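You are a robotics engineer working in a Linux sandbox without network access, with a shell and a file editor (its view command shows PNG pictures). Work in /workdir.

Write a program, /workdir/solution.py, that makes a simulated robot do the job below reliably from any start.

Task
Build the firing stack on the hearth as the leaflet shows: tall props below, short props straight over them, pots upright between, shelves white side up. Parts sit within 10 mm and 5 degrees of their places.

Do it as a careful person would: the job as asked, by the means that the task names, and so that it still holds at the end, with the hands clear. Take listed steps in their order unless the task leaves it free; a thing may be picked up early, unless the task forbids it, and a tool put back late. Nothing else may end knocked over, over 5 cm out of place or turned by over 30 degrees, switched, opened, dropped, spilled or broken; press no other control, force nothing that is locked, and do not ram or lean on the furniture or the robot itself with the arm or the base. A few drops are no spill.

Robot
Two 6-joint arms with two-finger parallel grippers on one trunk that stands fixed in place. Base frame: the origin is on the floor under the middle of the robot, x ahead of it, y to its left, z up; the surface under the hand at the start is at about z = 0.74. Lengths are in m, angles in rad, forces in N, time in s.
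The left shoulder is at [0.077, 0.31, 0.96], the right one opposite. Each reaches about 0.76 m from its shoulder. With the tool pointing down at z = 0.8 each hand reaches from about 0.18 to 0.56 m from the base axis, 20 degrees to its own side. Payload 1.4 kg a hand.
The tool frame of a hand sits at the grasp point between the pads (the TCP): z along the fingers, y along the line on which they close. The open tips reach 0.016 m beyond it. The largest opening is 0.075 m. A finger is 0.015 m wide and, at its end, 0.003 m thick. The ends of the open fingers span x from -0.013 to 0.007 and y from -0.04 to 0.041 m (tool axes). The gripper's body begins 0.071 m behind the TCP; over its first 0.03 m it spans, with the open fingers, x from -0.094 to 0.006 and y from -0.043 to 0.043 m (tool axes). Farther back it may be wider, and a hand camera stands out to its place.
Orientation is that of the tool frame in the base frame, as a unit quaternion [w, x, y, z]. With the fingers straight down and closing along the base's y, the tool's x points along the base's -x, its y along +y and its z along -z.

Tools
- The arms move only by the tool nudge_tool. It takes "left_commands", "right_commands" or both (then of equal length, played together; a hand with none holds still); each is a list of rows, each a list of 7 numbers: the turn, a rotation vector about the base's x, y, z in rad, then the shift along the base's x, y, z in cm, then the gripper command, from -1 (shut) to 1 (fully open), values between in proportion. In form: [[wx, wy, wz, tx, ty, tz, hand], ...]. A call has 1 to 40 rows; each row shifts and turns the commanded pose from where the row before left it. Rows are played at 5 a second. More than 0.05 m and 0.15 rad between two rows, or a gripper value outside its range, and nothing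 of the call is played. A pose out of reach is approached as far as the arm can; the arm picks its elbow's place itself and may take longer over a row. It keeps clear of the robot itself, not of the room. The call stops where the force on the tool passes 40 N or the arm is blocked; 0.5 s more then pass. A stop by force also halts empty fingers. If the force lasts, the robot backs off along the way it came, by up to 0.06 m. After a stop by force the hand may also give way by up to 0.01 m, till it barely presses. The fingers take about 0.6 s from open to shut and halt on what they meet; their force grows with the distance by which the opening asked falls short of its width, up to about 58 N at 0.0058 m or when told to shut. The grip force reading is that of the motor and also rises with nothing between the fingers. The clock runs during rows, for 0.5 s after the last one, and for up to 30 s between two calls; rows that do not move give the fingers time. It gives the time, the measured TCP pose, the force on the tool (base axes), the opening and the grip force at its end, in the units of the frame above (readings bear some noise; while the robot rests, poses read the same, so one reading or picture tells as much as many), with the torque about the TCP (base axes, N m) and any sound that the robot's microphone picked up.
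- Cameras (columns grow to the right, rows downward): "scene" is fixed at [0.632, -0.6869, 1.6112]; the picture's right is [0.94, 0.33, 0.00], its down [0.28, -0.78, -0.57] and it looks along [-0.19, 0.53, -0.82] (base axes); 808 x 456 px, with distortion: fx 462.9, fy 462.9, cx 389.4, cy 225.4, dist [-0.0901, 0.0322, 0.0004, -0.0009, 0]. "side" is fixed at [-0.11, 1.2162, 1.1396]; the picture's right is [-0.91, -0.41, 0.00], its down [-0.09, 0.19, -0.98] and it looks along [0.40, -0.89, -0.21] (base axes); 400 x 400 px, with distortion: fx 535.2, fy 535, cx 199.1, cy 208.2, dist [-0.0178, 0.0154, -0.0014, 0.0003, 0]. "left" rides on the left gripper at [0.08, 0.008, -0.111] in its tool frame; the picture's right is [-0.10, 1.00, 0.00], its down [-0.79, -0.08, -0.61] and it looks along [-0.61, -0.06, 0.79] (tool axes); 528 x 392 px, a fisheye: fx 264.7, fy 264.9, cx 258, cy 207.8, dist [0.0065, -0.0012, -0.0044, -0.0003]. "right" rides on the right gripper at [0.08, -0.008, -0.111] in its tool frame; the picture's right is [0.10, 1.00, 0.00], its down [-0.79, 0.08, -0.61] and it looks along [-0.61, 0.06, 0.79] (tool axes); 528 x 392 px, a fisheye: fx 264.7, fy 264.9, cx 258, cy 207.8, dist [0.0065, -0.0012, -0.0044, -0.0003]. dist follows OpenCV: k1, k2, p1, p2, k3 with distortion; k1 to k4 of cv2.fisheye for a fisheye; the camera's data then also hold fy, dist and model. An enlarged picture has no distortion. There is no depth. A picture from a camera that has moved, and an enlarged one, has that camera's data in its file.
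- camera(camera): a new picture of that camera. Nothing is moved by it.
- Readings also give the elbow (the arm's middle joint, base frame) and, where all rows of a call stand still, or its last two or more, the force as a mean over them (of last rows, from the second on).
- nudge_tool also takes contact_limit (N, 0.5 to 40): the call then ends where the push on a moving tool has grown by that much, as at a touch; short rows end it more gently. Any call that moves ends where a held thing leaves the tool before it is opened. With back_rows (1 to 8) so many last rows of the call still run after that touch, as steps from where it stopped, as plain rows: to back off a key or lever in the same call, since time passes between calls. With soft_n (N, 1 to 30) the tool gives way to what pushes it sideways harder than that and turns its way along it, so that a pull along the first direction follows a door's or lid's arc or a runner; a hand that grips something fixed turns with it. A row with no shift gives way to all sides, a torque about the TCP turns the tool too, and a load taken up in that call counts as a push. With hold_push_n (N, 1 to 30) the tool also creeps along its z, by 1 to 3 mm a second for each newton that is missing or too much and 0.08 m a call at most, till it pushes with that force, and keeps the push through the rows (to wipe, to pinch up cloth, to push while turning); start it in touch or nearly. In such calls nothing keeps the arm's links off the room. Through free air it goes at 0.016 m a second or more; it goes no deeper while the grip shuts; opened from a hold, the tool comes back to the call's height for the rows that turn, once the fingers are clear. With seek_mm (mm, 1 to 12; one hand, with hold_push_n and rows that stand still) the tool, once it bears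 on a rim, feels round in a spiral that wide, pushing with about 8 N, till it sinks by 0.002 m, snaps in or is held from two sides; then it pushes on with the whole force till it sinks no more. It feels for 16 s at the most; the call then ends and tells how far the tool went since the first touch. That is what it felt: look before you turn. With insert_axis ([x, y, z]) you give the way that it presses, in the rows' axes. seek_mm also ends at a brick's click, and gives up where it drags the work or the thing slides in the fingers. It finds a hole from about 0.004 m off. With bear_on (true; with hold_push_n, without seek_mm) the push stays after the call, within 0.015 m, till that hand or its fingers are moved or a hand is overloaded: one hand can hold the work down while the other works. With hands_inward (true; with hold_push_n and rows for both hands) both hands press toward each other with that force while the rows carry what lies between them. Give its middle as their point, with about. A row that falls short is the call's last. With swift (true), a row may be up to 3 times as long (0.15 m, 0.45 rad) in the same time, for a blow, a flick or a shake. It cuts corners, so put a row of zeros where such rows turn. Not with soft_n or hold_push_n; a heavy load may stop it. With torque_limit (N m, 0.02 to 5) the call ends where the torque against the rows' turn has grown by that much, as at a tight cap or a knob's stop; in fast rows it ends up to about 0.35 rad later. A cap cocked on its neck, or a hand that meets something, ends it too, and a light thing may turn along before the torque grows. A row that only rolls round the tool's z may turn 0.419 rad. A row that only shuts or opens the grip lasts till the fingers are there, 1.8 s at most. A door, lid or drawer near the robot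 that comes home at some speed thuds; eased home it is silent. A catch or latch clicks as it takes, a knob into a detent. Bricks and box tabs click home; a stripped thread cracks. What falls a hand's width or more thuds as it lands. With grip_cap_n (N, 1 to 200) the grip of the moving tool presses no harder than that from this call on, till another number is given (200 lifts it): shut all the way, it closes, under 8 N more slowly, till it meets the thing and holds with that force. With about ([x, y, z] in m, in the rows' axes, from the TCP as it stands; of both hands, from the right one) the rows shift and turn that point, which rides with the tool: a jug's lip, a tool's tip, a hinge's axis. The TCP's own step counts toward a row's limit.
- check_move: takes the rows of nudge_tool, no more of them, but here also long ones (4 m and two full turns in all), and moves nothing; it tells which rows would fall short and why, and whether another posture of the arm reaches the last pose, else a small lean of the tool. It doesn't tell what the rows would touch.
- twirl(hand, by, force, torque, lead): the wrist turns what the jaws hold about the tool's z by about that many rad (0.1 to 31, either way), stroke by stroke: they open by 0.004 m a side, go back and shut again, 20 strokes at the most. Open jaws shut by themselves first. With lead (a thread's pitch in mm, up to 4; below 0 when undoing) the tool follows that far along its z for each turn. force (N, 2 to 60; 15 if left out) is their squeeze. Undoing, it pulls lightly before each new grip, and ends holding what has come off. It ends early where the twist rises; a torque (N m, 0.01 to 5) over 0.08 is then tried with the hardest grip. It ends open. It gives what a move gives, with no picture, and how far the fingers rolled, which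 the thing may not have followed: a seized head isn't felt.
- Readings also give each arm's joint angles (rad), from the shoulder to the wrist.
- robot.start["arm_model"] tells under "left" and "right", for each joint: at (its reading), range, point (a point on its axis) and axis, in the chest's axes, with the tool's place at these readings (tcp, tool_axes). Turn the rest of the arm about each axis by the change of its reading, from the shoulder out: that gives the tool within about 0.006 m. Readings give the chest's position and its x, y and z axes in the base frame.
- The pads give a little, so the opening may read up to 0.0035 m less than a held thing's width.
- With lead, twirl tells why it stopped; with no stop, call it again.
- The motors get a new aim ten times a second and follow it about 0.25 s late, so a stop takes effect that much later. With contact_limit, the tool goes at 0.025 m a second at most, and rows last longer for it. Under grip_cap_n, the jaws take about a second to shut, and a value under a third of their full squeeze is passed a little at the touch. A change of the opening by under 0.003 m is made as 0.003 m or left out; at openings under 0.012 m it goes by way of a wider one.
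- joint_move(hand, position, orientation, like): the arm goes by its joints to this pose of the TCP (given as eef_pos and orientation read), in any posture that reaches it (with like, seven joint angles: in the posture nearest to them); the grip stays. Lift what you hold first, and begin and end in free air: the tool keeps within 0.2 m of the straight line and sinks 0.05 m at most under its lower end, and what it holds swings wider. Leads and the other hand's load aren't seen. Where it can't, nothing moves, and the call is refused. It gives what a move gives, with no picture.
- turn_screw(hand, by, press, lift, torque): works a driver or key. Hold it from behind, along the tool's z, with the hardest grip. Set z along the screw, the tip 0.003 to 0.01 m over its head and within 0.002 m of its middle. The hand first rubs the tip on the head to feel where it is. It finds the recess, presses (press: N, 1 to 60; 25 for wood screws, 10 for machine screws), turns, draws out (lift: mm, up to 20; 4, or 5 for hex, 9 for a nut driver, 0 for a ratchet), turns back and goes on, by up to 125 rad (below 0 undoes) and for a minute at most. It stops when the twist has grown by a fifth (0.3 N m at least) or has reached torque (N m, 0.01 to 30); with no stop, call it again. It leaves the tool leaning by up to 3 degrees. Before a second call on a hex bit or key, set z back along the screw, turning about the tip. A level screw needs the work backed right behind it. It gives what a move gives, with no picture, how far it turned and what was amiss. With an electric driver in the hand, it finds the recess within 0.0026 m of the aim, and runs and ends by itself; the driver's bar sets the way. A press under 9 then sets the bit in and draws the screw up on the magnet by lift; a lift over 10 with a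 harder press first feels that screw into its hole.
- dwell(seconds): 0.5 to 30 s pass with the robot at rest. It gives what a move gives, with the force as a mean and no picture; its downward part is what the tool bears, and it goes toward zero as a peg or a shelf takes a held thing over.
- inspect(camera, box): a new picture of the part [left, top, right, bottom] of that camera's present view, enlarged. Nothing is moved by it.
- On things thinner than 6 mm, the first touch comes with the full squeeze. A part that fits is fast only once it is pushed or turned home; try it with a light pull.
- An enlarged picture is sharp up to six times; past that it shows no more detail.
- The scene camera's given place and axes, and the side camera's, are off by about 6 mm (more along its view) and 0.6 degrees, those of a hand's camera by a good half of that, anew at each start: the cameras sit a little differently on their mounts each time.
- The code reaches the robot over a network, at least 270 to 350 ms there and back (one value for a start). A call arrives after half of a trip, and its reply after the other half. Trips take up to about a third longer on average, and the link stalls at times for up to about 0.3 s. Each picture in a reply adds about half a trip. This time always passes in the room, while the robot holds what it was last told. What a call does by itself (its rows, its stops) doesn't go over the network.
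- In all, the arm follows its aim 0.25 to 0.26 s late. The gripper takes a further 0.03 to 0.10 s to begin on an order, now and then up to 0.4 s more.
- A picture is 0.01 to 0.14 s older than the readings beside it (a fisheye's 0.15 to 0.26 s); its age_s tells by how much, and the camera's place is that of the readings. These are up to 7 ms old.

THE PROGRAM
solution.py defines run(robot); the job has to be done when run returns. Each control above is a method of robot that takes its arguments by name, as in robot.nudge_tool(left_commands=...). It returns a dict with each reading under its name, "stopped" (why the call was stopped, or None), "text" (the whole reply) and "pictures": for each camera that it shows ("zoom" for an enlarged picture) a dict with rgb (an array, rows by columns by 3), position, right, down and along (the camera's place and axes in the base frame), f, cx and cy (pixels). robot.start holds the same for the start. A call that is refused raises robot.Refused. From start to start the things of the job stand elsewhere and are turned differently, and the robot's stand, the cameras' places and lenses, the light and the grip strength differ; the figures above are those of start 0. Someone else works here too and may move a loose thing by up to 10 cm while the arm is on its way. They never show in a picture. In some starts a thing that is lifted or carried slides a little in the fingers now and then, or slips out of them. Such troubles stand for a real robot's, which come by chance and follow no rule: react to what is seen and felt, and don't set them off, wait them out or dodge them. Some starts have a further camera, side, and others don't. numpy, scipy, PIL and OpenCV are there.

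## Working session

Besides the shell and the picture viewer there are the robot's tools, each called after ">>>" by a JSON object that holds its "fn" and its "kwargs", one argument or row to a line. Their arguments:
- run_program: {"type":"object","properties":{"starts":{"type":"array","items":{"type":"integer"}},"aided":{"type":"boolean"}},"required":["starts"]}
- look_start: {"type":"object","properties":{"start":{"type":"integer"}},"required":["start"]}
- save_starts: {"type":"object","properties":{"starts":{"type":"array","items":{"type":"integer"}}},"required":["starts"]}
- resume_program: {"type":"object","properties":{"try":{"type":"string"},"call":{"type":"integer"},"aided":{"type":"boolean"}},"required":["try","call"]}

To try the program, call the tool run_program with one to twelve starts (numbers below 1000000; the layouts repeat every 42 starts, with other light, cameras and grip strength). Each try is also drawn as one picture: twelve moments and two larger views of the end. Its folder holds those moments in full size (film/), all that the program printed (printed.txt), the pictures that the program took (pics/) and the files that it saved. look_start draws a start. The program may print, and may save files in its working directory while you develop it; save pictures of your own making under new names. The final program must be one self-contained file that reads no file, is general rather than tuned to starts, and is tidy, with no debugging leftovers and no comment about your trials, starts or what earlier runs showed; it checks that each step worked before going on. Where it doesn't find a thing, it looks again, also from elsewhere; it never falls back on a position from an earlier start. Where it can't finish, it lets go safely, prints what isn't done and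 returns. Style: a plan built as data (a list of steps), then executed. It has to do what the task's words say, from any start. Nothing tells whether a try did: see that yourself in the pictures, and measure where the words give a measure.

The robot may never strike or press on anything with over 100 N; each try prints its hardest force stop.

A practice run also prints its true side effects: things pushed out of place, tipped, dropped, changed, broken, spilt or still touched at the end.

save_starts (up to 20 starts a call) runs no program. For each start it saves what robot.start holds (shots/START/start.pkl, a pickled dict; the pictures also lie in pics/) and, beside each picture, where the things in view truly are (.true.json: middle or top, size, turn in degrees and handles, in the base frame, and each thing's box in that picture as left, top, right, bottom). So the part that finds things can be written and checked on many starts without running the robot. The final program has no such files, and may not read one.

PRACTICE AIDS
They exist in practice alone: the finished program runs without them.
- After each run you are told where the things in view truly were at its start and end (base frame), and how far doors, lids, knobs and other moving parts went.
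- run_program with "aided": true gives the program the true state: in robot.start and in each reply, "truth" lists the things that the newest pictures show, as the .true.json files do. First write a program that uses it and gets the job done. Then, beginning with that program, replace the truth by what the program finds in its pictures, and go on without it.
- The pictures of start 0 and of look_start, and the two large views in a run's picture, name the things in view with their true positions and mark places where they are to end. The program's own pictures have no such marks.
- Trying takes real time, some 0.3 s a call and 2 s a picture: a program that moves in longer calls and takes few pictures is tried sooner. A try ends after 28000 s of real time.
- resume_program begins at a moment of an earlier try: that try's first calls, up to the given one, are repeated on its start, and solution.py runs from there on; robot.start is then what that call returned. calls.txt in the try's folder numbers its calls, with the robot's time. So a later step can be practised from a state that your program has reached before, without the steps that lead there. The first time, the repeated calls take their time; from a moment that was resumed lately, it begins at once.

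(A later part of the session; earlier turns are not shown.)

>>> {"fn": "run_program", "kwargs": {
  "starts": [68,69,70,71,72,73,74,75,76,77,79,94],
  "aided": true
}}

```text
start 68: the program ran to its end; ended at 1070 s after 557 calls; force stops 0; side effects: none; picture: runs/030_start68/film.png
truly, at the start (base frame, m): tall kiln prop middle [0.296, -0.041, 0.777], turned -66.0 degrees; raw blue beaker middle [0.565, -0.161, 0.77], turned -165.0 degrees; tall kiln prop middle [0.285, 0.104, 0.777], turned -168.0 degrees; raw blue beaker middle [0.523, -0.529, 0.77], turned -57.0 degrees; tall kiln prop middle [0.349, 0.232, 0.777], turned -67.0 degrees; raw blue beaker middle [0.33, -0.563, 0.77], turned 8.0 degrees; kiln shelf middle [0.487, 0.122, 0.759], turned -107.0 degrees; short kiln prop middle [0.344, 0.108, 0.762], turned 84.0 degrees; raw pink bowl middle [0.493, 0.355, 0.756], turned -176.0 degrees; short kiln prop middle [0.324, -0.149, 0.762], turned -65.0 degrees; raw pink bowl middle [0.279, 0.282, 0.756], turned 53.0 degrees; short kiln prop middle [0.282, -0.289, 0.762], turned -110.0 degrees; raw pink bowl middle [0.408, -0.574, 0.756], turned 7.0 degrees; kiln shelf middle [0.444, -0.329, 0.759], turned -75.0 degrees; raw green vase middle [0.294, -0.37, 0.771], turned -150.0 degrees; cone pack middle [0.381, 0.334, 0.765], turned 153.0 degrees
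truly, at the end (base frame, m): tall kiln prop middle [0.495, -0.101, 0.817], turned -96.0 degrees; raw blue beaker middle [0.468, -0.052, 0.81], turned -166.0 degrees; tall kiln prop middle [0.413, -0.148, 0.817], turned 151.0 degrees; raw blue beaker middle [0.467, -0.147, 0.81], turned 3.0 degrees; tall kiln prop middle [0.412, -0.054, 0.817], turned -108.0 degrees; raw blue beaker middle [0.387, -0.1, 0.81], turned 136.0 degrees; kiln shelf middle [0.439, -0.102, 0.915], turned -108.0 degrees; short kiln prop middle [0.413, -0.056, 0.887], turned 63.0 degrees; raw pink bowl middle [0.469, -0.056, 0.881], turned -177.0 degrees; short kiln prop middle [0.495, -0.101, 0.887], turned -67.0 degrees; raw pink bowl middle [0.384, -0.101, 0.881], turned -102.0 degrees; short kiln prop middle [0.412, -0.147, 0.887], turned -141.0 degrees; raw pink bowl middle [0.466, -0.147, 0.881], turned 76.0 degrees; kiln shelf middle [0.439, -0.1, 0.86], turned -46.0 degrees; raw green vase middle [0.44, -0.154, 0.951], turned -81.0 degrees; cone pack middle [0.441, -0.049, 0.945], turned 0.0 degrees
END calls 557 pics 159 filled 16 cpu 116

start 69: the program ran to its end; ended at 1112 s after 580 calls; force stops 0; side effects: none; picture: runs/030_start69/film.png
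truly, at the start (base frame, m): tall kiln prop middle [0.296, -0.02, 0.777], turned 87.0 degrees; raw blue beaker middle [0.301, -0.087, 0.77], turned 48.0 degrees; tall kiln prop middle [0.291, 0.16, 0.777], turned 65.0 degrees; raw blue beaker middle [0.483, -0.411, 0.77], turned 74.0 degrees; tall kiln prop middle [0.384, 0.133, 0.777], turned 159.0 degrees; raw blue beaker middle [0.309, -0.452, 0.77], turned -162.0 degrees; kiln shelf middle [0.54, 0.188, 0.759], turned -91.0 degrees; short kiln prop middle [0.335, 0.038, 0.762], turned -65.0 degrees; raw pink bowl middle [0.332, 0.237, 0.756], turned 93.0 degrees; short kiln prop middle [0.309, -0.156, 0.762], turned -101.0 degrees; raw pink bowl middle [0.378, 0.389, 0.756], turned 142.0 degrees; short kiln prop middle [0.306, -0.261, 0.762], turned -60.0 degrees; raw pink bowl middle [0.545, -0.141, 0.756], turned -97.0 degrees; kiln shelf middle [0.44, -0.278, 0.759], turned -91.0 degrees; raw green vase middle [0.469, -0.497, 0.771], turned 57.0 degrees; cone pack middle [0.542, 0.373, 0.765], turned 97.0 degrees
truly, at the end (base frame, m): tall kiln prop middle [0.414, -0.097, 0.817], turned 46.0 degrees; raw blue beaker middle [0.469, -0.003, 0.81], turned 79.0 degrees; tall kiln prop middle [0.494, -0.051, 0.817], turned 24.0 degrees; raw blue beaker middle [0.467, -0.096, 0.81], turned 124.0 degrees; tall kiln prop middle [0.412, -0.003, 0.817], turned 148.0 degrees; raw blue beaker middle [0.385, -0.05, 0.81], turned -22.0 degrees; kiln shelf middle [0.439, -0.05, 0.915], turned -101.0 degrees; short kiln prop middle [0.494, -0.048, 0.887], turned -64.0 degrees; raw pink bowl middle [0.467, -0.005, 0.881], turned 81.0 degrees; short kiln prop middle [0.412, -0.005, 0.887], turned -102.0 degrees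; raw pink bowl middle [0.385, -0.05, 0.881], turned 31.0 degrees; short kiln prop middle [0.412, -0.097, 0.887], turned -70.0 degrees; raw pink bowl middle [0.468, -0.096, 0.881], turned -17.0 degrees; kiln shelf middle [0.438, -0.05, 0.86], turned -61.0 degrees; raw green vase middle [0.439, -0.105, 0.951], turned 107.0 degrees; cone pack middle [0.439, 0.005, 0.945], turned 0.0 degrees
END calls 580 pics 164 filled 16 cpu 112

start 70: the program ran to its end; ended at 1168 s after 620 calls; force stops 0; side effects: none; picture: runs/030_start70/film.png
truly, at the start (base frame, m): tall kiln prop middle [0.272, 0.1, 0.777], turned 114.0 degrees; raw blue beaker middle [0.269, -0.204, 0.77], turned 179.0 degrees; tall kiln prop middle [0.285, 0.161, 0.777], turned -75.0 degrees; raw blue beaker middle [0.51, -0.043, 0.77], turned -20.0 degrees; tall kiln prop middle [0.234, 0.319, 0.777], turned -120.0 degrees; raw blue beaker middle [0.374, -0.354, 0.77], turned 57.0 degrees; kiln shelf middle [0.406, 0.261, 0.759], turned -96.0 degrees; short kiln prop middle [0.273, 0.233, 0.762], turned -106.0 degrees; raw pink bowl middle [0.551, 0.419, 0.756], turned -20.0 degrees; short kiln prop middle [0.307, -0.085, 0.762], turned 9.0 degrees; raw pink bowl middle [0.388, 0.461, 0.756], turned -146.0 degrees; short kiln prop middle [0.248, 0.017, 0.762], turned -74.0 degrees; raw pink bowl middle [0.456, -0.364, 0.756], turned 104.0 degrees; kiln shelf middle [0.465, -0.2, 0.759], turned -84.0 degrees; raw green vase middle [0.354, -0.462, 0.771], turned -129.0 degrees; cone pack middle [0.309, 0.513, 0.765], turned -108.0 degrees
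truly, at the end (base frame, m): tall kiln prop middle [0.362, 0.097, 0.817], turned 103.0 degrees; raw blue beaker middle [0.418, 0.097, 0.81], turned -132.0 degrees; tall kiln prop middle [0.444, 0.05, 0.817], turned -25.0 degrees; raw blue beaker middle [0.417, 0.004, 0.81], turned 10.0 degrees; tall kiln prop middle [0.362, 0.003, 0.817], turned -130.0 degrees; raw blue beaker middle [0.336, 0.05, 0.81], turned 158.0 degrees; kiln shelf middle [0.389, 0.049, 0.86], turned -126.0 degrees; short kiln prop middle [0.363, 0.097, 0.887], turned -76.0 degrees; raw pink bowl middle [0.417, 0.097, 0.881], turned -60.0 degrees; short kiln prop middle [0.442, 0.051, 0.887], turned 29.0 degrees; raw pink bowl middle [0.335, 0.05, 0.881], turned 114.0 degrees; short kiln prop middle [0.364, 0.002, 0.887], turned -114.0 degrees; raw pink bowl middle [0.415, 0.002, 0.881], turned 144.0 degrees; kiln shelf middle [0.388, 0.05, 0.915], turned -66.0 degrees; raw green vase middle [0.391, -0.004, 0.951], turned -42.0 degrees; cone pack middle [0.388, 0.105, 0.945], turned 0.0 degrees
END calls 620 pics 171 filled 16 cpu 159

start 71: the program ran to its end; ended at 1096 s after 582 calls; force stops 0; side effects: none; picture: runs/030_start71/film.png
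truly, at the start (base frame, m): tall kiln prop middle [0.364, 0.014, 0.777], turned -97.0 degrees; raw blue beaker middle [0.362, -0.286, 0.77], turned -69.0 degrees; tall kiln prop middle [0.35, 0.187, 0.777], turned -114.0 degrees; raw blue beaker middle [0.314, -0.455, 0.77], turned 88.0 degrees; tall kiln prop middle [0.346, 0.311, 0.777], turned 164.0 degrees; raw blue beaker middle [0.415, -0.425, 0.77], turned 143.0 degrees; kiln shelf middle [0.518, 0.166, 0.759], turned -67.0 degrees; short kiln prop middle [0.375, 0.063, 0.762], turned 154.0 degrees; raw pink bowl middle [0.442, 0.424, 0.756], turned 146.0 degrees; short kiln prop middle [0.338, -0.051, 0.762], turned -103.0 degrees; raw pink bowl middle [0.612, 0.007, 0.756], turned -4.0 degrees; short kiln prop middle [0.4, -0.144, 0.762], turned -99.0 degrees; raw pink bowl middle [0.498, -0.407, 0.756], turned -177.0 degrees; kiln shelf middle [0.509, -0.279, 0.759], turned -90.0 degrees; raw green vase middle [0.646, -0.252, 0.771], turned 22.0 degrees; cone pack middle [0.708, 0.349, 0.765], turned -8.0 degrees
truly, at the end (base frame, m): tall kiln prop middle [0.462, -0.097, 0.817], turned -79.0 degrees; raw blue beaker middle [0.517, -0.097, 0.81], turned -40.0 degrees; tall kiln prop middle [0.544, -0.051, 0.817], turned -145.0 degrees; raw blue beaker middle [0.436, -0.05, 0.81], turned -124.0 degrees; tall kiln prop middle [0.462, -0.004, 0.817], turned 122.0 degrees; raw blue beaker middle [0.519, -0.001, 0.81], turned 152.0 degrees; kiln shelf middle [0.488, -0.05, 0.915], turned -78.0 degrees; short kiln prop middle [0.462, -0.1, 0.887], turned 122.0 degrees; raw pink bowl middle [0.517, -0.005, 0.881], turned 105.0 degrees; short kiln prop middle [0.462, 0.0, 0.887], turned -64.0 degrees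; raw pink bowl middle [0.436, -0.049, 0.881], turned 5.0 degrees; short kiln prop middle [0.542, -0.051, 0.887], turned -111.0 degrees; raw pink bowl middle [0.517, -0.097, 0.881], turned -128.0 degrees; kiln shelf middle [0.489, -0.049, 0.86], turned -71.0 degrees; raw green vase middle [0.49, -0.103, 0.951], turned 41.0 degrees; cone pack middle [0.493, 0.006, 0.945], turned 1.0 degrees
END calls 582 pics 164 filled 16 cpu 126

start 72: the program ran to its end; ended at 1009 s after 522 calls; force stops 0; side effects: none; picture: runs/030_start72/film.png
truly, at the start (base frame, m): tall kiln prop middle [0.253, -0.016, 0.777], turned 83.0 degrees; raw blue beaker middle [0.245, -0.288, 0.77], turned -82.0 degrees; tall kiln prop middle [0.24, 0.152, 0.777], turned -84.0 degrees; raw blue beaker middle [0.236, -0.485, 0.77], turned -15.0 degrees; tall kiln prop middle [0.35, 0.286, 0.777], turned -179.0 degrees; raw blue beaker middle [0.537, -0.51, 0.77], turned -162.0 degrees; kiln shelf middle [0.436, 0.135, 0.759], turned -100.0 degrees; short kiln prop middle [0.26, 0.085, 0.762], turned -159.0 degrees; raw pink bowl middle [0.592, 0.392, 0.756], turned -157.0 degrees; short kiln prop middle [0.258, -0.112, 0.762], turned 79.0 degrees; raw pink bowl middle [0.282, 0.222, 0.756], turned -45.0 degrees; short kiln prop middle [0.283, -0.175, 0.762], turned -113.0 degrees; raw pink bowl middle [0.403, -0.519, 0.756], turned -11.0 degrees; kiln shelf middle [0.411, -0.262, 0.759], turned -81.0 degrees; raw green vase middle [0.517, -0.408, 0.771], turned -58.0 degrees; cone pack middle [0.406, 0.318, 0.765], turned -54.0 degrees
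truly, at the end (base frame, m): tall kiln prop middle [0.362, -0.097, 0.817], turned 113.0 degrees; raw blue beaker middle [0.335, -0.049, 0.81], turned 18.0 degrees; tall kiln prop middle [0.444, -0.051, 0.817], turned -135.0 degrees; tall kiln prop middle [0.363, -0.003, 0.817], turned 120.0 degrees; raw blue beaker middle [0.416, -0.003, 0.81], turned -162.0 degrees; kiln shelf middle [0.389, -0.052, 0.915], turned -100.0 degrees; raw pink bowl middle [0.417, -0.004, 0.881], turned 173.0 degrees; short kiln prop middle [0.444, -0.051, 0.887], turned -1.0 degrees; raw pink bowl middle [0.335, -0.05, 0.881], turned -75.0 degrees; short kiln prop middle [0.361, -0.098, 0.887], turned -132.0 degrees; raw pink bowl middle [0.417, -0.096, 0.881], turned 60.0 degrees; kiln shelf middle [0.39, -0.049, 0.86], turned -50.0 degrees; raw green vase middle [0.391, -0.104, 0.951], turned -7.0 degrees; cone pack middle [0.39, 0.004, 0.945], turned 0.0 degrees; shelf rest middle [0.411, -0.262, 0.747], turned -81.0 degrees
END calls 522 pics 152 filled 16 cpu 98

start 73: the program ran to its end; ended at 1081 s after 556 calls; force stops 0; side effects: none; picture: runs/030_start73/film.png
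truly, at the start (base frame, m): tall kiln prop middle [0.345, 0.16, 0.777], turned 38.0 degrees; raw blue beaker middle [0.338, -0.136, 0.77], turned -162.0 degrees; tall kiln prop middle [0.401, 0.234, 0.777], turned -88.0 degrees; raw blue beaker middle [0.584, -0.275, 0.77], turned -167.0 degrees; tall kiln prop middle [0.344, 0.408, 0.777], turned -127.0 degrees; raw blue beaker middle [0.606, -0.353, 0.77], turned 79.0 degrees; kiln shelf middle [0.562, 0.358, 0.759], turned -97.0 degrees; short kiln prop middle [0.358, 0.28, 0.762], turned -158.0 degrees; raw pink bowl middle [0.381, 0.523, 0.756], turned 95.0 degrees; short kiln prop middle [0.39, 0.011, 0.762], turned 16.0 degrees; raw pink bowl middle [0.548, 0.545, 0.756], turned -161.0 degrees; short kiln prop middle [0.347, -0.046, 0.762], turned -77.0 degrees; raw pink bowl middle [0.321, -0.335, 0.756], turned -93.0 degrees; kiln shelf middle [0.541, -0.107, 0.759], turned -117.0 degrees; raw green vase middle [0.529, -0.37, 0.771], turned 135.0 degrees; cone pack middle [0.32, 0.481, 0.765], turned 115.0 degrees
truly, at the end (base frame, m): tall kiln prop middle [0.544, 0.101, 0.817], turned 38.0 degrees; raw blue beaker middle [0.516, 0.148, 0.81], turned -133.0 degrees; tall kiln prop middle [0.462, 0.146, 0.817], turned -89.0 degrees; raw blue beaker middle [0.517, 0.055, 0.81], turned -167.0 degrees; tall kiln prop middle [0.463, 0.053, 0.817], turned -177.0 degrees; raw blue beaker middle [0.436, 0.099, 0.81], turned 69.0 degrees; kiln shelf middle [0.49, 0.1, 0.86], turned -128.0 degrees; short kiln prop middle [0.462, 0.147, 0.887], turned -167.0 degrees; raw pink bowl middle [0.435, 0.1, 0.881], turned -25.0 degrees; short kiln prop middle [0.465, 0.052, 0.887], turned 16.0 degrees; raw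 pink bowl middle [0.518, 0.145, 0.881], turned 159.0 degrees; short kiln prop middle [0.547, 0.102, 0.887], turned -46.0 degrees; raw pink bowl middle [0.518, 0.054, 0.881], turned -43.0 degrees; kiln shelf middle [0.489, 0.099, 0.915], turned -87.0 degrees; raw green vase middle [0.489, 0.046, 0.951], turned -176.0 degrees; cone pack middle [0.49, 0.154, 0.945], turned 1.0 degrees
END calls 556 pics 158 filled 16 cpu 111

start 74: the program ran to its end; ended at 1045 s after 566 calls; force stops 0; side effects: none; picture: runs/030_start74/film.png
truly, at the start (base frame, m): tall kiln prop middle [0.335, 0.087, 0.777], turned 12.0 degrees; raw blue beaker middle [0.485, -0.288, 0.77], turned 157.0 degrees; tall kiln prop middle [0.413, 0.152, 0.777], turned 65.0 degrees; raw blue beaker middle [0.341, -0.388, 0.77], turned 36.0 degrees; tall kiln prop middle [0.359, 0.364, 0.777], turned 80.0 degrees; raw blue beaker middle [0.419, -0.408, 0.77], turned 35.0 degrees; kiln shelf middle [0.502, 0.283, 0.759], turned -94.0 degrees; short kiln prop middle [0.352, 0.212, 0.762], turned -85.0 degrees; raw pink bowl middle [0.343, 0.488, 0.756], turned 119.0 degrees; short kiln prop middle [0.338, 0.005, 0.762], turned -84.0 degrees; raw pink bowl middle [0.429, 0.431, 0.756], turned 66.0 degrees; short kiln prop middle [0.385, -0.149, 0.762], turned -73.0 degrees; raw pink bowl middle [0.578, -0.344, 0.756], turned 77.0 degrees; kiln shelf middle [0.547, -0.132, 0.759], turned -61.0 degrees; raw green vase middle [0.649, -0.291, 0.771], turned -83.0 degrees; cone pack middle [0.576, 0.453, 0.765], turned -16.0 degrees
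truly, at the end (base frame, m): tall kiln prop middle [0.463, 0.097, 0.817], turned 24.0 degrees; raw blue beaker middle [0.518, 0.097, 0.81], turned 150.0 degrees; tall kiln prop middle [0.543, 0.049, 0.817], turned 89.0 degrees; raw blue beaker middle [0.435, 0.052, 0.81], turned 148.0 degrees; tall kiln prop middle [0.462, 0.003, 0.817], turned 31.0 degrees; raw blue beaker middle [0.517, 0.004, 0.81], turned 77.0 degrees; kiln shelf middle [0.489, 0.048, 0.86], turned -113.0 degrees; short kiln prop middle [0.462, 0.097, 0.887], turned -94.0 degrees; raw pink bowl middle [0.436, 0.05, 0.881], turned 0.0 degrees; short kiln prop middle [0.544, 0.048, 0.887], turned -63.0 degrees; raw pink bowl middle [0.517, 0.095, 0.881], turned 17.0 degrees; short kiln prop middle [0.463, 0.003, 0.887], turned -62.0 degrees; raw pink bowl middle [0.517, 0.003, 0.881], turned 107.0 degrees; kiln shelf middle [0.489, 0.051, 0.915], turned -49.0 degrees; raw green vase middle [0.491, -0.003, 0.951], turned -51.0 degrees; cone pack middle [0.49, 0.104, 0.945], turned 0.0 degrees
END calls 566 pics 152 filled 16 cpu 94

start 75: the program ran to its end; ended at 748 s after 404 calls; force stops 0; side effects: none; picture: runs/030_start75/film.png
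truly, at the start (base frame, m): tall kiln prop middle [0.313, 0.11, 0.777], turned -99.0 degrees; raw blue beaker middle [0.364, -0.317, 0.77], turned -107.0 degrees; tall kiln prop middle [0.309, 0.265, 0.777], turned -70.0 degrees; raw blue beaker middle [0.303, 0.044, 0.77], turned 50.0 degrees; tall kiln prop middle [0.31, 0.342, 0.777], turned -85.0 degrees; raw blue beaker middle [0.448, -0.401, 0.77], turned 97.0 degrees; kiln shelf middle [0.456, 0.247, 0.759], turned -93.0 degrees; short kiln prop middle [0.285, 0.156, 0.762], turned 18.0 degrees; raw pink bowl middle [0.469, 0.485, 0.756], turned -127.0 degrees; short kiln prop middle [0.275, -0.037, 0.762], turned 151.0 degrees; raw pink bowl middle [0.584, 0.22, 0.756], turned -90.0 degrees; short kiln prop middle [0.297, -0.102, 0.762], turned -87.0 degrees; raw pink bowl middle [0.707, -0.181, 0.756], turned -131.0 degrees; kiln shelf middle [0.45, -0.14, 0.759], turned -93.0 degrees; raw green vase middle [0.295, -0.197, 0.771], turned 150.0 degrees; cone pack middle [0.655, 0.351, 0.765], turned 22.0 degrees
truly, at the end (base frame, m): tall kiln prop middle [0.494, 0.051, 0.817], turned -88.0 degrees; raw blue beaker middle [0.466, 0.004, 0.81], turned -77.0 degrees; tall kiln prop middle [0.412, 0.096, 0.817], turned -71.0 degrees; raw blue beaker middle [0.466, 0.098, 0.81], turned 9.0 degrees; tall kiln prop middle [0.412, 0.003, 0.817], turned -165.0 degrees; raw blue beaker middle [0.383, 0.05, 0.81], turned -154.0 degrees; kiln shelf middle [0.439, 0.048, 0.86], turned -114.0 degrees; short kiln prop middle [0.413, 0.096, 0.887], turned 47.0 degrees; raw pink bowl middle [0.469, 0.485, 0.756], turned -127.0 degrees; short kiln prop middle [0.492, 0.05, 0.887], turned -170.0 degrees; raw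 pink bowl middle [0.465, 0.096, 0.881], turned -110.0 degrees; short kiln prop middle [0.412, 0.002, 0.887], turned -98.0 degrees; raw pink bowl middle [0.702, -0.174, 0.756], turned -119.0 degrees; kiln shelf middle [0.45, -0.14, 0.759], turned -93.0 degrees; raw green vase middle [0.295, -0.197, 0.771], turned 150.0 degrees; cone pack middle [0.655, 0.351, 0.765], turned 22.0 degrees
END calls 404 pics 114 filled 11 cpu 92

start 76: the program ran to its end; ended at 1221 s after 643 calls; force stops 0; side effects: none; picture: runs/030_start76/film.png
truly, at the start (base frame, m): tall kiln prop middle [0.306, -0.008, 0.777], turned 168.0 degrees; raw blue beaker middle [0.308, -0.298, 0.77], turned -150.0 degrees; tall kiln prop middle [0.328, 0.167, 0.777], turned 156.0 degrees; raw blue beaker middle [0.428, -0.539, 0.77], turned -94.0 degrees; tall kiln prop middle [0.292, 0.261, 0.777], turned -85.0 degrees; raw blue beaker middle [0.28, -0.537, 0.77], turned 36.0 degrees; kiln shelf middle [0.467, 0.17, 0.759], turned -79.0 degrees; short kiln prop middle [0.313, 0.084, 0.762], turned 109.0 degrees; raw pink bowl middle [0.396, 0.427, 0.756], turned 153.0 degrees; short kiln prop middle [0.355, -0.152, 0.762], turned 95.0 degrees; raw pink bowl middle [0.391, 0.348, 0.756], turned 163.0 degrees; short kiln prop middle [0.295, -0.137, 0.762], turned -113.0 degrees; raw pink bowl middle [0.348, -0.44, 0.756], turned -90.0 degrees; kiln shelf middle [0.491, -0.282, 0.759], turned -92.0 degrees; raw green vase middle [0.428, -0.429, 0.771], turned -117.0 degrees; cone pack middle [0.489, 0.301, 0.765], turned 169.0 degrees
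truly, at the end (base frame, m): tall kiln prop middle [0.413, -0.098, 0.817], turned -162.0 degrees; raw blue beaker middle [0.388, -0.048, 0.81], turned -28.0 degrees; tall kiln prop middle [0.494, -0.051, 0.817], turned 125.0 degrees; raw blue beaker middle [0.467, -0.006, 0.81], turned -17.0 degrees; tall kiln prop middle [0.412, -0.003, 0.817], turned -77.0 degrees; raw blue beaker middle [0.469, -0.096, 0.81], turned 135.0 degrees; kiln shelf middle [0.437, -0.05, 0.915], turned -99.0 degrees; short kiln prop middle [0.413, -0.098, 0.887], turned 78.0 degrees; raw pink bowl middle [0.385, -0.05, 0.881], turned 46.0 degrees; short kiln prop middle [0.494, -0.051, 0.887], turned 73.0 degrees; raw pink bowl middle [0.467, -0.005, 0.881], turned 141.0 degrees; short kiln prop middle [0.412, -0.003, 0.887], turned -95.0 degrees; raw pink bowl middle [0.466, -0.098, 0.881], turned -41.0 degrees; kiln shelf middle [0.44, -0.051, 0.86], turned -62.0 degrees; raw green vase middle [0.439, -0.105, 0.951], turned -69.0 degrees; cone pack middle [0.439, 0.005, 0.945], turned 0.0 degrees
END calls 643 pics 174 filled 16 cpu 118

start 77: the program ran to its end; ended at 1004 s after 529 calls; force stops 0; side effects: none; picture: runs/030_start77/film.png
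truly, at the start (base frame, m): tall kiln prop middle [0.441, 0.224, 0.777], turned -80.0 degrees; raw blue beaker middle [0.358, 0.075, 0.77], turned -2.0 degrees; tall kiln prop middle [0.322, 0.251, 0.777], turned -82.0 degrees; raw blue beaker middle [0.424, -0.379, 0.77], turned 139.0 degrees; tall kiln prop middle [0.33, 0.294, 0.777], turned -92.0 degrees; raw blue beaker middle [0.404, -0.28, 0.77], turned 171.0 degrees; kiln shelf middle [0.573, 0.229, 0.759], turned -87.0 degrees; short kiln prop middle [0.4, 0.136, 0.762], turned -87.0 degrees; raw pink bowl middle [0.412, 0.4, 0.756], turned 116.0 degrees; short kiln prop middle [0.343, -0.045, 0.762], turned 21.0 degrees; raw pink bowl middle [0.672, 0.417, 0.756], turned -170.0 degrees; short kiln prop middle [0.327, -0.138, 0.762], turned -165.0 degrees; raw pink bowl middle [0.56, -0.334, 0.756], turned 136.0 degrees; kiln shelf middle [0.521, -0.142, 0.759], turned -87.0 degrees; raw green vase middle [0.336, -0.356, 0.771], turned -143.0 degrees; cone pack middle [0.414, 0.461, 0.765], turned 176.0 degrees
truly, at the end (base frame, m): tall kiln prop middle [0.462, 0.097, 0.817], turned -102.0 degrees; raw blue beaker middle [0.518, 0.096, 0.81], turned -23.0 degrees; tall kiln prop middle [0.544, 0.049, 0.817], turned -174.0 degrees; raw blue beaker middle [0.518, 0.003, 0.81], turned 168.0 degrees; tall kiln prop middle [0.462, 0.003, 0.817], turned -114.0 degrees; raw blue beaker middle [0.435, 0.052, 0.81], turned -110.0 degrees; kiln shelf middle [0.488, 0.05, 0.86], turned -98.0 degrees; short kiln prop middle [0.543, 0.05, 0.887], turned -78.0 degrees; raw pink bowl middle [0.437, 0.05, 0.881], turned -56.0 degrees; short kiln prop middle [0.461, 0.098, 0.887], turned 41.0 degrees; raw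 pink bowl middle [0.519, 0.095, 0.881], turned 159.0 degrees; short kiln prop middle [0.462, 0.002, 0.887], turned -165.0 degrees; raw pink bowl middle [0.518, 0.004, 0.881], turned 155.0 degrees; kiln shelf middle [0.489, 0.05, 0.915], turned -78.0 degrees; raw green vase middle [0.491, -0.003, 0.951], turned -82.0 degrees; cone pack middle [0.489, 0.104, 0.945], turned 0.0 degrees
END calls 529 pics 152 filled 16 cpu 98

start 79: the program ran to its end; ended at 1015 s after 541 calls; force stops 0; side effects: none; picture: runs/030_start79/film.png
truly, at the start (base frame, m): tall kiln prop middle [0.354, 0.113, 0.777], turned -71.0 degrees; raw blue beaker middle [0.351, -0.183, 0.77], turned -96.0 degrees; tall kiln prop middle [0.382, 0.266, 0.777], turned -88.0 degrees; raw blue beaker middle [0.341, -0.29, 0.77], turned -93.0 degrees; tall kiln prop middle [0.399, 0.334, 0.777], turned -88.0 degrees; raw blue beaker middle [0.451, -0.38, 0.77], turned 50.0 degrees; kiln shelf middle [0.544, 0.274, 0.759], turned -119.0 degrees; short kiln prop middle [0.33, 0.226, 0.762], turned -117.0 degrees; raw pink bowl middle [0.467, 0.527, 0.756], turned -51.0 degrees; short kiln prop middle [0.353, 0.008, 0.762], turned -134.0 degrees; raw pink bowl middle [0.335, 0.453, 0.756], turned -9.0 degrees; short kiln prop middle [0.411, -0.063, 0.762], turned -89.0 degrees; raw pink bowl middle [0.625, -0.148, 0.756], turned 55.0 degrees; kiln shelf middle [0.485, -0.208, 0.759], turned -91.0 degrees; raw green vase middle [0.63, -0.045, 0.771], turned -151.0 degrees; cone pack middle [0.702, 0.428, 0.765], turned -43.0 degrees
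truly, at the end (base frame, m): tall kiln prop middle [0.544, 0.051, 0.817], turned -71.0 degrees; raw blue beaker middle [0.517, 0.097, 0.81], turned -64.0 degrees; tall kiln prop middle [0.462, 0.003, 0.817], turned -128.0 degrees; raw blue beaker middle [0.516, 0.003, 0.81], turned -103.0 degrees; tall kiln prop middle [0.462, 0.097, 0.817], turned -108.0 degrees; raw blue beaker middle [0.437, 0.052, 0.81], turned 161.0 degrees; kiln shelf middle [0.49, 0.049, 0.86], turned -139.0 degrees; short kiln prop middle [0.462, 0.096, 0.887], turned -117.0 degrees; raw pink bowl middle [0.516, 0.097, 0.881], turned -100.0 degrees; short kiln prop middle [0.544, 0.049, 0.887], turned -174.0 degrees; raw pink bowl middle [0.434, 0.051, 0.881], turned -128.0 degrees; short kiln prop middle [0.462, 0.004, 0.887], turned -99.0 degrees; raw pink bowl middle [0.518, 0.004, 0.881], turned 56.0 degrees; kiln shelf middle [0.489, 0.05, 0.915], turned -80.0 degrees; raw green vase middle [0.49, -0.005, 0.951], turned -161.0 degrees; cone pack middle [0.493, 0.105, 0.945], turned 1.0 degrees
END calls 541 pics 152 filled 16 cpu 89

start 94: the program ran to its end; ended at 1186 s after 636 calls; force stops 0; side effects: none; picture: runs/030_start94/film.png
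truly, at the start (base frame, m): tall kiln prop middle [0.485, 0.144, 0.777], turned 78.0 degrees; raw blue beaker middle [0.656, -0.3, 0.77], turned 97.0 degrees; tall kiln prop middle [0.53, 0.251, 0.777], turned -83.0 degrees; raw blue beaker middle [0.518, -0.308, 0.77], turned -115.0 degrees; tall kiln prop middle [0.435, 0.279, 0.777], turned -106.0 degrees; raw blue beaker middle [0.679, -0.423, 0.77], turned 73.0 degrees; kiln shelf middle [0.668, 0.257, 0.759], turned -77.0 degrees; short kiln prop middle [0.422, 0.176, 0.762], turned 89.0 degrees; raw pink bowl middle [0.472, 0.357, 0.756], turned 178.0 degrees; short kiln prop middle [0.466, 0.015, 0.762], turned 43.0 degrees; raw pink bowl middle [0.638, 0.494, 0.756], turned -94.0 degrees; short kiln prop middle [0.433, -0.096, 0.762], turned -85.0 degrees; raw pink bowl middle [0.461, -0.42, 0.756], turned 54.0 degrees; kiln shelf middle [0.585, -0.161, 0.759], turned -93.0 degrees; raw green vase middle [0.742, -0.17, 0.771], turned -85.0 degrees; cone pack middle [0.485, 0.421, 0.765], turned 65.0 degrees
truly, at the end (base frame, m): tall kiln prop middle [0.645, 0.05, 0.817], turned 79.0 degrees; raw blue beaker middle [0.535, 0.048, 0.81], turned 122.0 degrees; tall kiln prop middle [0.562, 0.096, 0.817], turned -102.0 degrees; raw blue beaker middle [0.621, 0.097, 0.81], turned -35.0 degrees; tall kiln prop middle [0.563, 0.002, 0.817], turned -135.0 degrees; raw blue beaker middle [0.619, 0.004, 0.81], turned 105.0 degrees; kiln shelf middle [0.589, 0.049, 0.86], turned -96.0 degrees; short kiln prop middle [0.563, 0.096, 0.887], turned 90.0 degrees; raw pink bowl middle [0.539, 0.049, 0.881], turned 139.0 degrees; short kiln prop middle [0.564, 0.003, 0.887], turned 54.0 degrees; raw pink bowl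 middle [0.618, 0.097, 0.881], turned -104.0 degrees; short kiln prop middle [0.644, 0.051, 0.887], turned -64.0 degrees; raw pink bowl middle [0.616, 0.004, 0.881], turned 85.0 degrees; kiln shelf middle [0.588, 0.052, 0.915], turned -80.0 degrees; raw green vase middle [0.592, -0.003, 0.951], turned -66.0 degrees; cone pack middle [0.591, 0.104, 0.945], turned 0.0 degrees
END calls 636 pics 170 filled 16 cpu 131
```

```bash
cd /workdir; python3 dev/sum.py 030 | grep -v "FOUND cpu [0-9]*$\|SEARCH\|GAUGE" | uniq -c | cut -c6-200
```

```text
 1 == 030_start68
 1      beaker right load slid [ 0.4  0.6 -7.1  0.6 -0.5  0. ] err[-0.2 -0.4  0.9] tilt 0.9/1
 1      short prop right load slid [ 0.4  0.7 -3.3  0.1  0.   0. ] err[0.1 0.7 0. ] tilt 0.3/0
 1      DONE bowl off [ 1.9 -3.8  0.  -0.  -0.   0. ]
 1   > FORGET bowl [293.  290.3 756. ] err[  2.2 -60.9   0. ] tilt 0.0/0
 1   > set a bowl at 300 degrees, 85 mm over the hearth: the bowl is not seen where it should be
 1   > FOUND cpu 96 ('bowl', [292.0, 349.0, 756.0], 'err[ 0.9 -2.1  0. ] tilt 0.0/0', '')
 1      DONE cone pack off [ 0.8 -4.  -0.  -0.   0.  -0.4]
 1    END calls 557 pics 159 filled 16 cpu 116 worst 4.2
 1 == 030_start69
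 1    TAKE bowl right pitch 10/10 tilt 0/0 cost 1.1 -> bench [ 289.3 -363.8  740. ]
 1      bowl right load slid [ 1.5 -0.8  4.3 -0.1 -0.4  0. ] err[2.5 1.  0.4] tilt 0.8/0
 1   > FORGET beaker [ 301.1 -100.1  770. ] err[ 17.  -25.9   0. ] tilt 0.0/0
 1   > set a tall prop at 0 degrees, 0 mm over the hearth: a beaker is not where it was
 1   > FOUND cpu 53 ('beaker', [285.0, -75.0, 770.0], 'err[ 0.8 -0.5  0. ] tilt 0.0/0', '')
 1    END calls 580 pics 164 filled 16 cpu 112 worst 2.4
 1 == 030_start70
 1   > FOUND cpu 92 ('vase', [352.0, -460.0, 771.0], 'err[ 1.1  5.3 -0.4] tilt 2.9/0', '')
 1    TAKE vase right pitch 8/10 tilt 3/0 cost 1.3 at [ 351.8 -458.8  739.6] cpu 94
 1    TAKE cone pack left pitch 20/20 tilt 0/0 cost 2.7 -> bench [ 297.6 -133.7  740. ]
 1    END calls 620 pics 171 filled 16 cpu 159 worst 3.4
 1 == 030_start71
 1   > FORGET bowl [605.5   8.4 756. ] err[-0.7  0.4  0. ] tilt 0.0/0
 1   > bring forward what the stack would hem in: the bowl is not seen where it should be
 1   > FOUND cpu 63 ('bowl', [606.0, 9.0, 756.0], 'err[-0.3  1.   0. ] tilt 0.0/0', '')
 1    TAKE bowl right pitch 37/37 tilt 0/0 cost 8.4 -> bench [ 333.2 -196.8  740. ]
 1      DONE cone pack off [3.5 1.2 0.  0.  0.  0.1]
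 1    END calls 582 pics 164 filled 16 cpu 126 worst 3.7
 1 == 030_start72
 1    END calls 522 pics 152 filled 16 cpu 98 worst 1.6
 1 == 030_start73
 1      tall prop left load slid [ 0.9 -0.5 -3.6 -0.1 -0.   0. ] err[ 0.6 -0.2 -0.1] tilt 0.6/1
 1   > set a shelf in the middle, 130 mm over the hearth: the shelf is not in the left hand
 1   > FOUND cpu 101 ('shelf', [580.0, -127.0, 759.0], 'err[-0.8  0.7  0. ] tilt 0.0/0', '')
 1    END calls 556 pics 158 filled 16 cpu 111 worst 3.0
 1 == 030_start74
 1    END calls 566 pics 152 filled 16 cpu 94 worst 2.2
 1 == 030_start75
 1   > FORGET bowl [ 705.7 -183.7  756. ] err[ 8.1 -8.9 -4. ] tilt 0.0/22
 1   > set a bowl at 300 degrees, 85 mm over the hearth: the bowl is not seen where it should be
 1   > set a bowl at 300 degrees, 85 mm over the hearth: the right arm was held up on its way
 1   > FOUND cpu 89 ('bowl', [705.0, -177.0, 756.0], 'err[1.2 0.9 0. ] tilt 0.0/0', '')
 1   > set a bowl at 300 degrees, 85 mm over the hearth: no free way for the arm
 1    TAKE bowl right pitch 56/56 tilt 0/0 cost 10.1 -> bench [ 502.9 -311.2  740. ]
 1   > set a bowl at 300 degrees, 85 mm over the hearth: no free way for the arm
 1    TAKE bowl right pitch 56/56 tilt 0/0 cost 10.1 -> bench [ 502.9 -311.2  740. ]
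 1   > set a bowl at 300 degrees, 85 mm over the hearth: no free way for the arm
 1    TAKE bowl right pitch 56/56 tilt 0/0 cost 10.1 -> bench [ 502.9 -311.2  740. ]
 1   > set a bowl at 300 degrees, 85 mm over the hearth: no free way for the arm
 1    TAKE bowl right pitch 56/56 tilt 0/0 cost 10.1 -> bench [ 502.9 -311.2  740. ]
 1   > set a bowl at 300 degrees, 85 mm over the hearth: no free way for the arm
 1    TAKE bowl right pitch 56/56 tilt 0/0 cost 10.1 -> bench [ 502.9 -311.2  740. ]
 1   > set a bowl at 300 degrees, 85 mm over the hearth: no free way for the arm
 1    TAKE bowl right pitch 56/56 tilt 0/0 cost 10.1 -> bench [ 502.9 -311.2  740. ]
 1   > set a bowl at 300 degrees, 85 mm over the hearth: no free way for the arm
 1    TAKE bowl right pitch 56/56 tilt 0/0 cost 10.1 -> bench [ 502.9 -311.2  740. ]
 1   > set a bowl at 300 degrees, 85 mm over the hearth: no free way for the arm
 1    TAKE bowl right pitch 56/56 tilt 0/0 cost 10.1 -> bench [ 502.9 -311.2  740. ]
 1   > set a bowl at 300 degrees, 85 mm over the hearth: no free way for the arm
 1    TAKE bowl right pitch 56/56 tilt 0/0 cost 10.1 -> bench [ 502.9 -311.2  740. ]
 1   > set a bowl at 300 degrees, 85 mm over the hearth: no free way for the arm
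 1   > Not done:
 1    END calls 404 pics 114 filled 11 cpu 92 worst 2.3
 1 == 030_start76
 1      tall prop right load slid [ 0.5  0.6 -3.1  0.2 -0.1  0. ] err[ 0.9  0.4 -0.5] tilt 0.7/1
 1   > set a beaker at 60 degrees, 0 mm over the hearth: the beaker is not in the right hand
 1   > FOUND cpu 64 ('beaker', [470.0, -649.0, 758.0], 'err[ 1.7  3.3 -1.8] tilt 88.7/88', '')
 1    TAKE beaker right pitch 42/44 tilt 89/87 cost 4.2 at [ 478.8 -620.1  757.6] cpu 66
 1      beaker right load slid [-1.3 -4.5  2.8  0.4  0.1 -0.7] err[ 0.8 -3.7 -0.1] tilt 86.7/85
 1      DONE beaker off [-4.3  3.5 -0.3 -0.6  0.   0.3]
 1    TAKE beaker left pitch -36/52 tilt 88/0 cost 0.5 at [293.1 241.4 759.3] cpu 68
 1      beaker right load slid [ 0.1  2.1  2.7  3.4 -0.6 -0. ] err[ 0.3 -0.4  0.9] tilt 3.3/3
 1      short prop right load slid [-0.8  0.2 -3.1  0.3  0.3  0. ] err[-0.2  1.4  0.6] tilt 0.2/0
 1      DONE shelf off [-3.4  1.  -0.   0.   0.  -0. ]
 1    END calls 643 pics 174 filled 16 cpu 118 worst 5.5
 1 == 030_start77
 1      tall prop left load slid [  1.9   1.5 -32.9   1.3  -0.4   0.1] err[ 0.6  0.2 -0. ] tilt 2.1/2
 1      DONE bowl off [ 2.6 -2.6  0.  -0.  -0.   0. ]
 1    END calls 529 pics 152 filled 16 cpu 98 worst 3.7
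 1 == 030_start79
 1      DONE cone pack off [3.7 0.7 0.  0.  0.  1.1]
 1    END calls 541 pics 152 filled 16 cpu 89 worst 3.8
 1 == 030_start94
 1   > FORGET beaker [ 525.9 -315.2  770. ] err[-69.4 -13.1   0. ] tilt 0.0/0
 1   > set a beaker at 60 degrees, 0 mm over the hearth: a beaker is not where it was
 1   > FOUND cpu 65 ('beaker', [594.0, -300.0, 770.0], 'err[-0.7  1.4  0. ] tilt 0.0/0', '')
 1    TAKE beaker right pitch 20/20 tilt 0/0 cost 1.9 -> bench [ 441.5 -257.   740. ]
 1      beaker left load slid [-0.4 -0.2  4.6 -0.3 -3.9 -0. ] err[-2.7  0.5  1.3] tilt 4.4/3
 1      DONE beaker off [ 3.9  0.5  0.   0.   0.  -0. ]
 1      DONE bowl off [ 4.  -1.5  0.   0.  -0.   0. ]
 1   > set a vase at 270 degrees, 140 mm over the hearth: the vase is not in the right hand
 1   > FOUND cpu 127 ('vase', [741.0, -184.0, 771.0], 'err[-1.1 -0.1  0. ] tilt 0.0/0', '')
 1    END calls 636 pics 170 filled 16 cpu 131 worst 4.3
```

```bash
cd /workdir; grep -n "TAKE bowl right" -B3 -A26 runs/030_start75/log.txt | sed -n 1,62p | cut -c1-220; grep SURVEY runs/030_start75/log.txt | cut -c1-250; ls runs/030_start75 runs/030_start75/film; ls runs/030_start75/pics | tail -12
```

```text
447-   look85 l [1019  817] corr [-0.2 -0.3  0.3  0.   0.  -0.1] 
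448-   confirm bowl [136 116] rel [ 26.4  45.4 125. ] err[ 1.  -0.3  0. ] tilt 0.0/0
449-DONE bowl off [-1.  -1.1  0.  -0.  -0.   0. ]
450:TAKE bowl right pitch 50/50 tilt 0/0 cost 2.5 at [ 705.7 -183.7  740. ] cpu 75
451-   #376 t678 l follow n23 cmd [-225.5  425.    58.7] did [-219.8  430.5   63.5] at [ 243.2  527.5 1011.1] lag [ 0.7 -1.2 -1.6] F [ 0.7  0.1 -0.4] w58.5 g0.1 
452-   #377 t685 r follow n30 cmd [ 461.6  343.9 -226.2] did [ 463.8  318.9 -217.5] at [ 708.9 -188.   784.7] lag [ -6.5   0.5 -19.6] F [-2.4  0.1  2.1] w37.0 g0.8 
453-   #378 t686 r open n2 cmd [0. 0. 0.] did [-4.4 -1.3 -8.3] at [ 704.6 -189.3  776.4] lag [4.4 1.3 8.3] F [-1.6  0.8  0.4] w61.0 g0.0 
454-   look86 r [0 0] corr [0. 0. 0. 0. 0. 0.] 
455-FORGET bowl [ 705.7 -183.7  756. ] err[ 8.1 -8.9 -4. ] tilt 0.0/22
456-set a bowl at 300 degrees, 85 mm over the hearth: the bowl is not seen where it should be
457-SEARCH ['bowl'] cpu 76
458-   #380 t692 r follow n21 cmd [-87.3  38.1  99.9] did [-91.8  38.8  88.5] at [ 612.7 -150.4  864.8] lag [ 8.4  0.9 23.5] F [ 0.9  1.  -0.6] w61.0 g0.1 
459-   #381 t694 r relax n6 cmd [ -8.4  -0.8 -24.3] did [ -9.2   0.8 -20.9] at [ 603.5 -149.6  844. ] lag [ 9.2 -0.8 20.9] F [-1.3  0.2 -0.7] w61.0 g0.0 
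460-set a bowl at 300 degrees, 85 mm over the hearth: the right arm was held up on its way
461-SEARCH ['bowl'] cpu 76
462-   #382 t696 r follow n6 cmd [ 7.5 -1.7 24.3] did [ 6.7 -3.3 25.9] at [ 610.2 -152.9  869.8] lag [10.   1.  18.5] F [-1.  -0.7  0. ] w61.0 g0.1 
463-   look87 r [0 0] corr [0. 0. 0. 0. 0. 0.] 
464-   #384 t699 r follow n8 cmd [ -2.5 -31.6  56.9] did [ -4.7 -28.8  57.8] at [ 605.5 -181.7  927.6] lag [ 0.9 -1.6  0.5] F [-2.3 -0.2 -0.7] w61.0 g0.0 
465-   look88 r [0 0] corr [0. 0. 0. 0. 0. 0.] 
466-   #386 t703 r follow n11 cmd [ 29.6 -60.1 -39.3] did [ 31.5 -57.8 -36.4] at [ 637.  -239.5  891.3] lag [-2.6 -1.1 -2.9] F [-3.   0.6 -0.4] w61.0 g0.2 
467-   look89 r [414 287] corr [-0.7  1.9  2.  -0.1 -0.3  0.7] 
468-FOUND cpu 89 ('bowl', [705.0, -177.0, 756.0], 'err[1.2 0.9 0. ] tilt 0.0/0', '')
469-FOUND cpu 90
470-FOUND cpu 90
471:TAKE bowl right pitch 56/56 tilt 0/0 cost 10.1 at [ 704.9 -176.9  740. ] cpu 90
472-   #388 t720 r follow n9 cmd [  60.7   56.3 -112.3] did [  62.3   53.5 -121. ] at [ 698.6 -184.1  771.4] lag [ 2.  -0.2  4.7] F [-5.  -0.8  1. ] w61.0 g0.0 
473-   #389 t721 r open n2 cmd [0. 0. 0.] did [0. 0. 0.] at [ 698.6 -184.1  771.4] lag [0. 0. 0.] F [-4.4 -0.7  1. ] w61.0 g0.1 
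474-   look90 r [392 251] corr [-2.4  0.7  1.6  0.2 -0.   0.3] 
475-   confirm bowl [111  62] rel [ 262.7 -226.     0. ] err[2.  0.7 0. ] tilt 0.0/0
476-   #391 t723 r settle n2 cmd [ 3.2 -1.2  0.2] did [ 5.6 -0.7  3.8] at [ 702.9 -183.9  776.5] lag [-2.4 -0.4 -3.8] F [-2.8 -0.7  0. ] w61.0 g0.1 
477-   #392 t724 r settle n2 cmd [-1.2 -0.6 -0.1] did [-0.6 -0.7  2.2] at [ 702.3 -184.6  778.7] lag [-3.  -0.2 -6. ] F [-6.3 -0.4  0.9] w61.0 g0.1 
478-   #393 t726 r lower n2 cmd [-0.9  0.  -2.1] did [-2.1 -0.1 -5.5] at [ 700.2 -184.7  773.2] lag [-1.9 -0.1 -2.5] F [ 3.5  0.8 -1.8] w61.0 g0.0 
479-   look91 r [391 259] corr [-1.9  0.6 -1.3 -0.   0.1  0.2] 
480-   #395 t727 r settle n2 cmd [ 2.1 -0.4  3.5] did [ 1.5 -0.8  2.8] at [ 700.5 -184.6  774.8] lag [-1.3  0.3 -2. ] F [-5.3  0.2  0.9] w61.0 g0.1 
481-   #396 t729 r settle n2 cmd [0.9 0.2 1.1] did [1.8 0.1 3.7] at [ 702.3 -184.5  778.5] lag [-2.3  0.4 -4.6] F [-2.8  1.1  0. ] w61.0 g0.1 
482-   #397 t730 r settle n2 cmd [-0.6  0.2 -2. ] did [0.6 0.  0.2] at [ 702.8 -184.5  778.6] lag [-3.4  0.6 -6.7] F [0.5 0.4 0.4] w61.0 g0.0 
483-   #398 t731 r settle n2 cmd [-1.1  0.2 -2.1] did [-1.5  0.1 -3.6] at [ 701.3 -184.4  775. ] lag [-3.   0.6 -5.1] F [ 2.2  0.6 -0.2] w61.0 g0.0 
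484-   #399 t732 r settle n2 cmd [0.1 0.1 0.9] did [-0.5 -0.1 -0.5] at [ 700.8 -184.5  774.5] lag [-2.4  0.8 -3.8] F [-0.3  0.2  0.7] w61.0 g0.1 
485-   #400 t733 r settle n2 cmd [0.6 0.1 1.3] did [-1.1  0.8 -2.8] at [ 699.8 -183.6  771.7] lag [-0.8  0.1  0.3] F [ 3.3 -0.1  0.5] w61.0 g0.0 
486-   #401 t736 r shut n4 cmd [0. 0. 0.] did [ 0.4 -0.2  1.7] at [ 700.1 -183.8  773.4] lag [-3.5 -0.3 -5.4] F [1.1 0.1 0.7] w45.0 g14.2 
487-PUT [469.5   1.8 865. ]
488-set a bowl at 300 degrees, 85 mm over the hearth: no free way for the arm
489-PUT [ 502.9 -311.2  740. ]
490-set a bowl at 300 degrees, 85 mm over the hearth: no free way for the arm
491-PUT [ 502.9 -311.2  740. ]
492-set a bowl at 300 degrees, 85 mm over the hearth: no free way for the arm
493-PUT [ 502.9 -311.2  740. ]
494-set a bowl at 300 degrees, 85 mm over the hearth: no free way for the arm
495-PUT [ 502.9 -311.2  740. ]
496-set a bowl at 300 degrees, 85 mm over the hearth: no free way for the arm
497-PUT [ 502.9 -311.2  740. ]
SURVEY lacking [] hearth [442.9  48.8 740. ] -0.6 leaflet [(array([222. ,  44.7,   0. ]), -7)] mounts [1.4 0.9 2.3] [-0.8  0.3  3.7]
runs/030_start75:
calls.txt
film
film.png
log.pkl
log.txt
pics
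printed.txt
solution.py

runs/030_start75/film:
00_0s.png
01_31s.png
02_79s.png
03_102s.png
04_136s.png
05_169s.png
06_239s.png
07_300s.png
08_375s.png
09_466s.png
10_644s.png
11_748s.png
426_right.json
426_right.png
430_right.json
430_right.png
432_right.json
432_right.png
434_right.json
434_right.png
438_right.json
438_right.png
442_right.json
442_right.png
```

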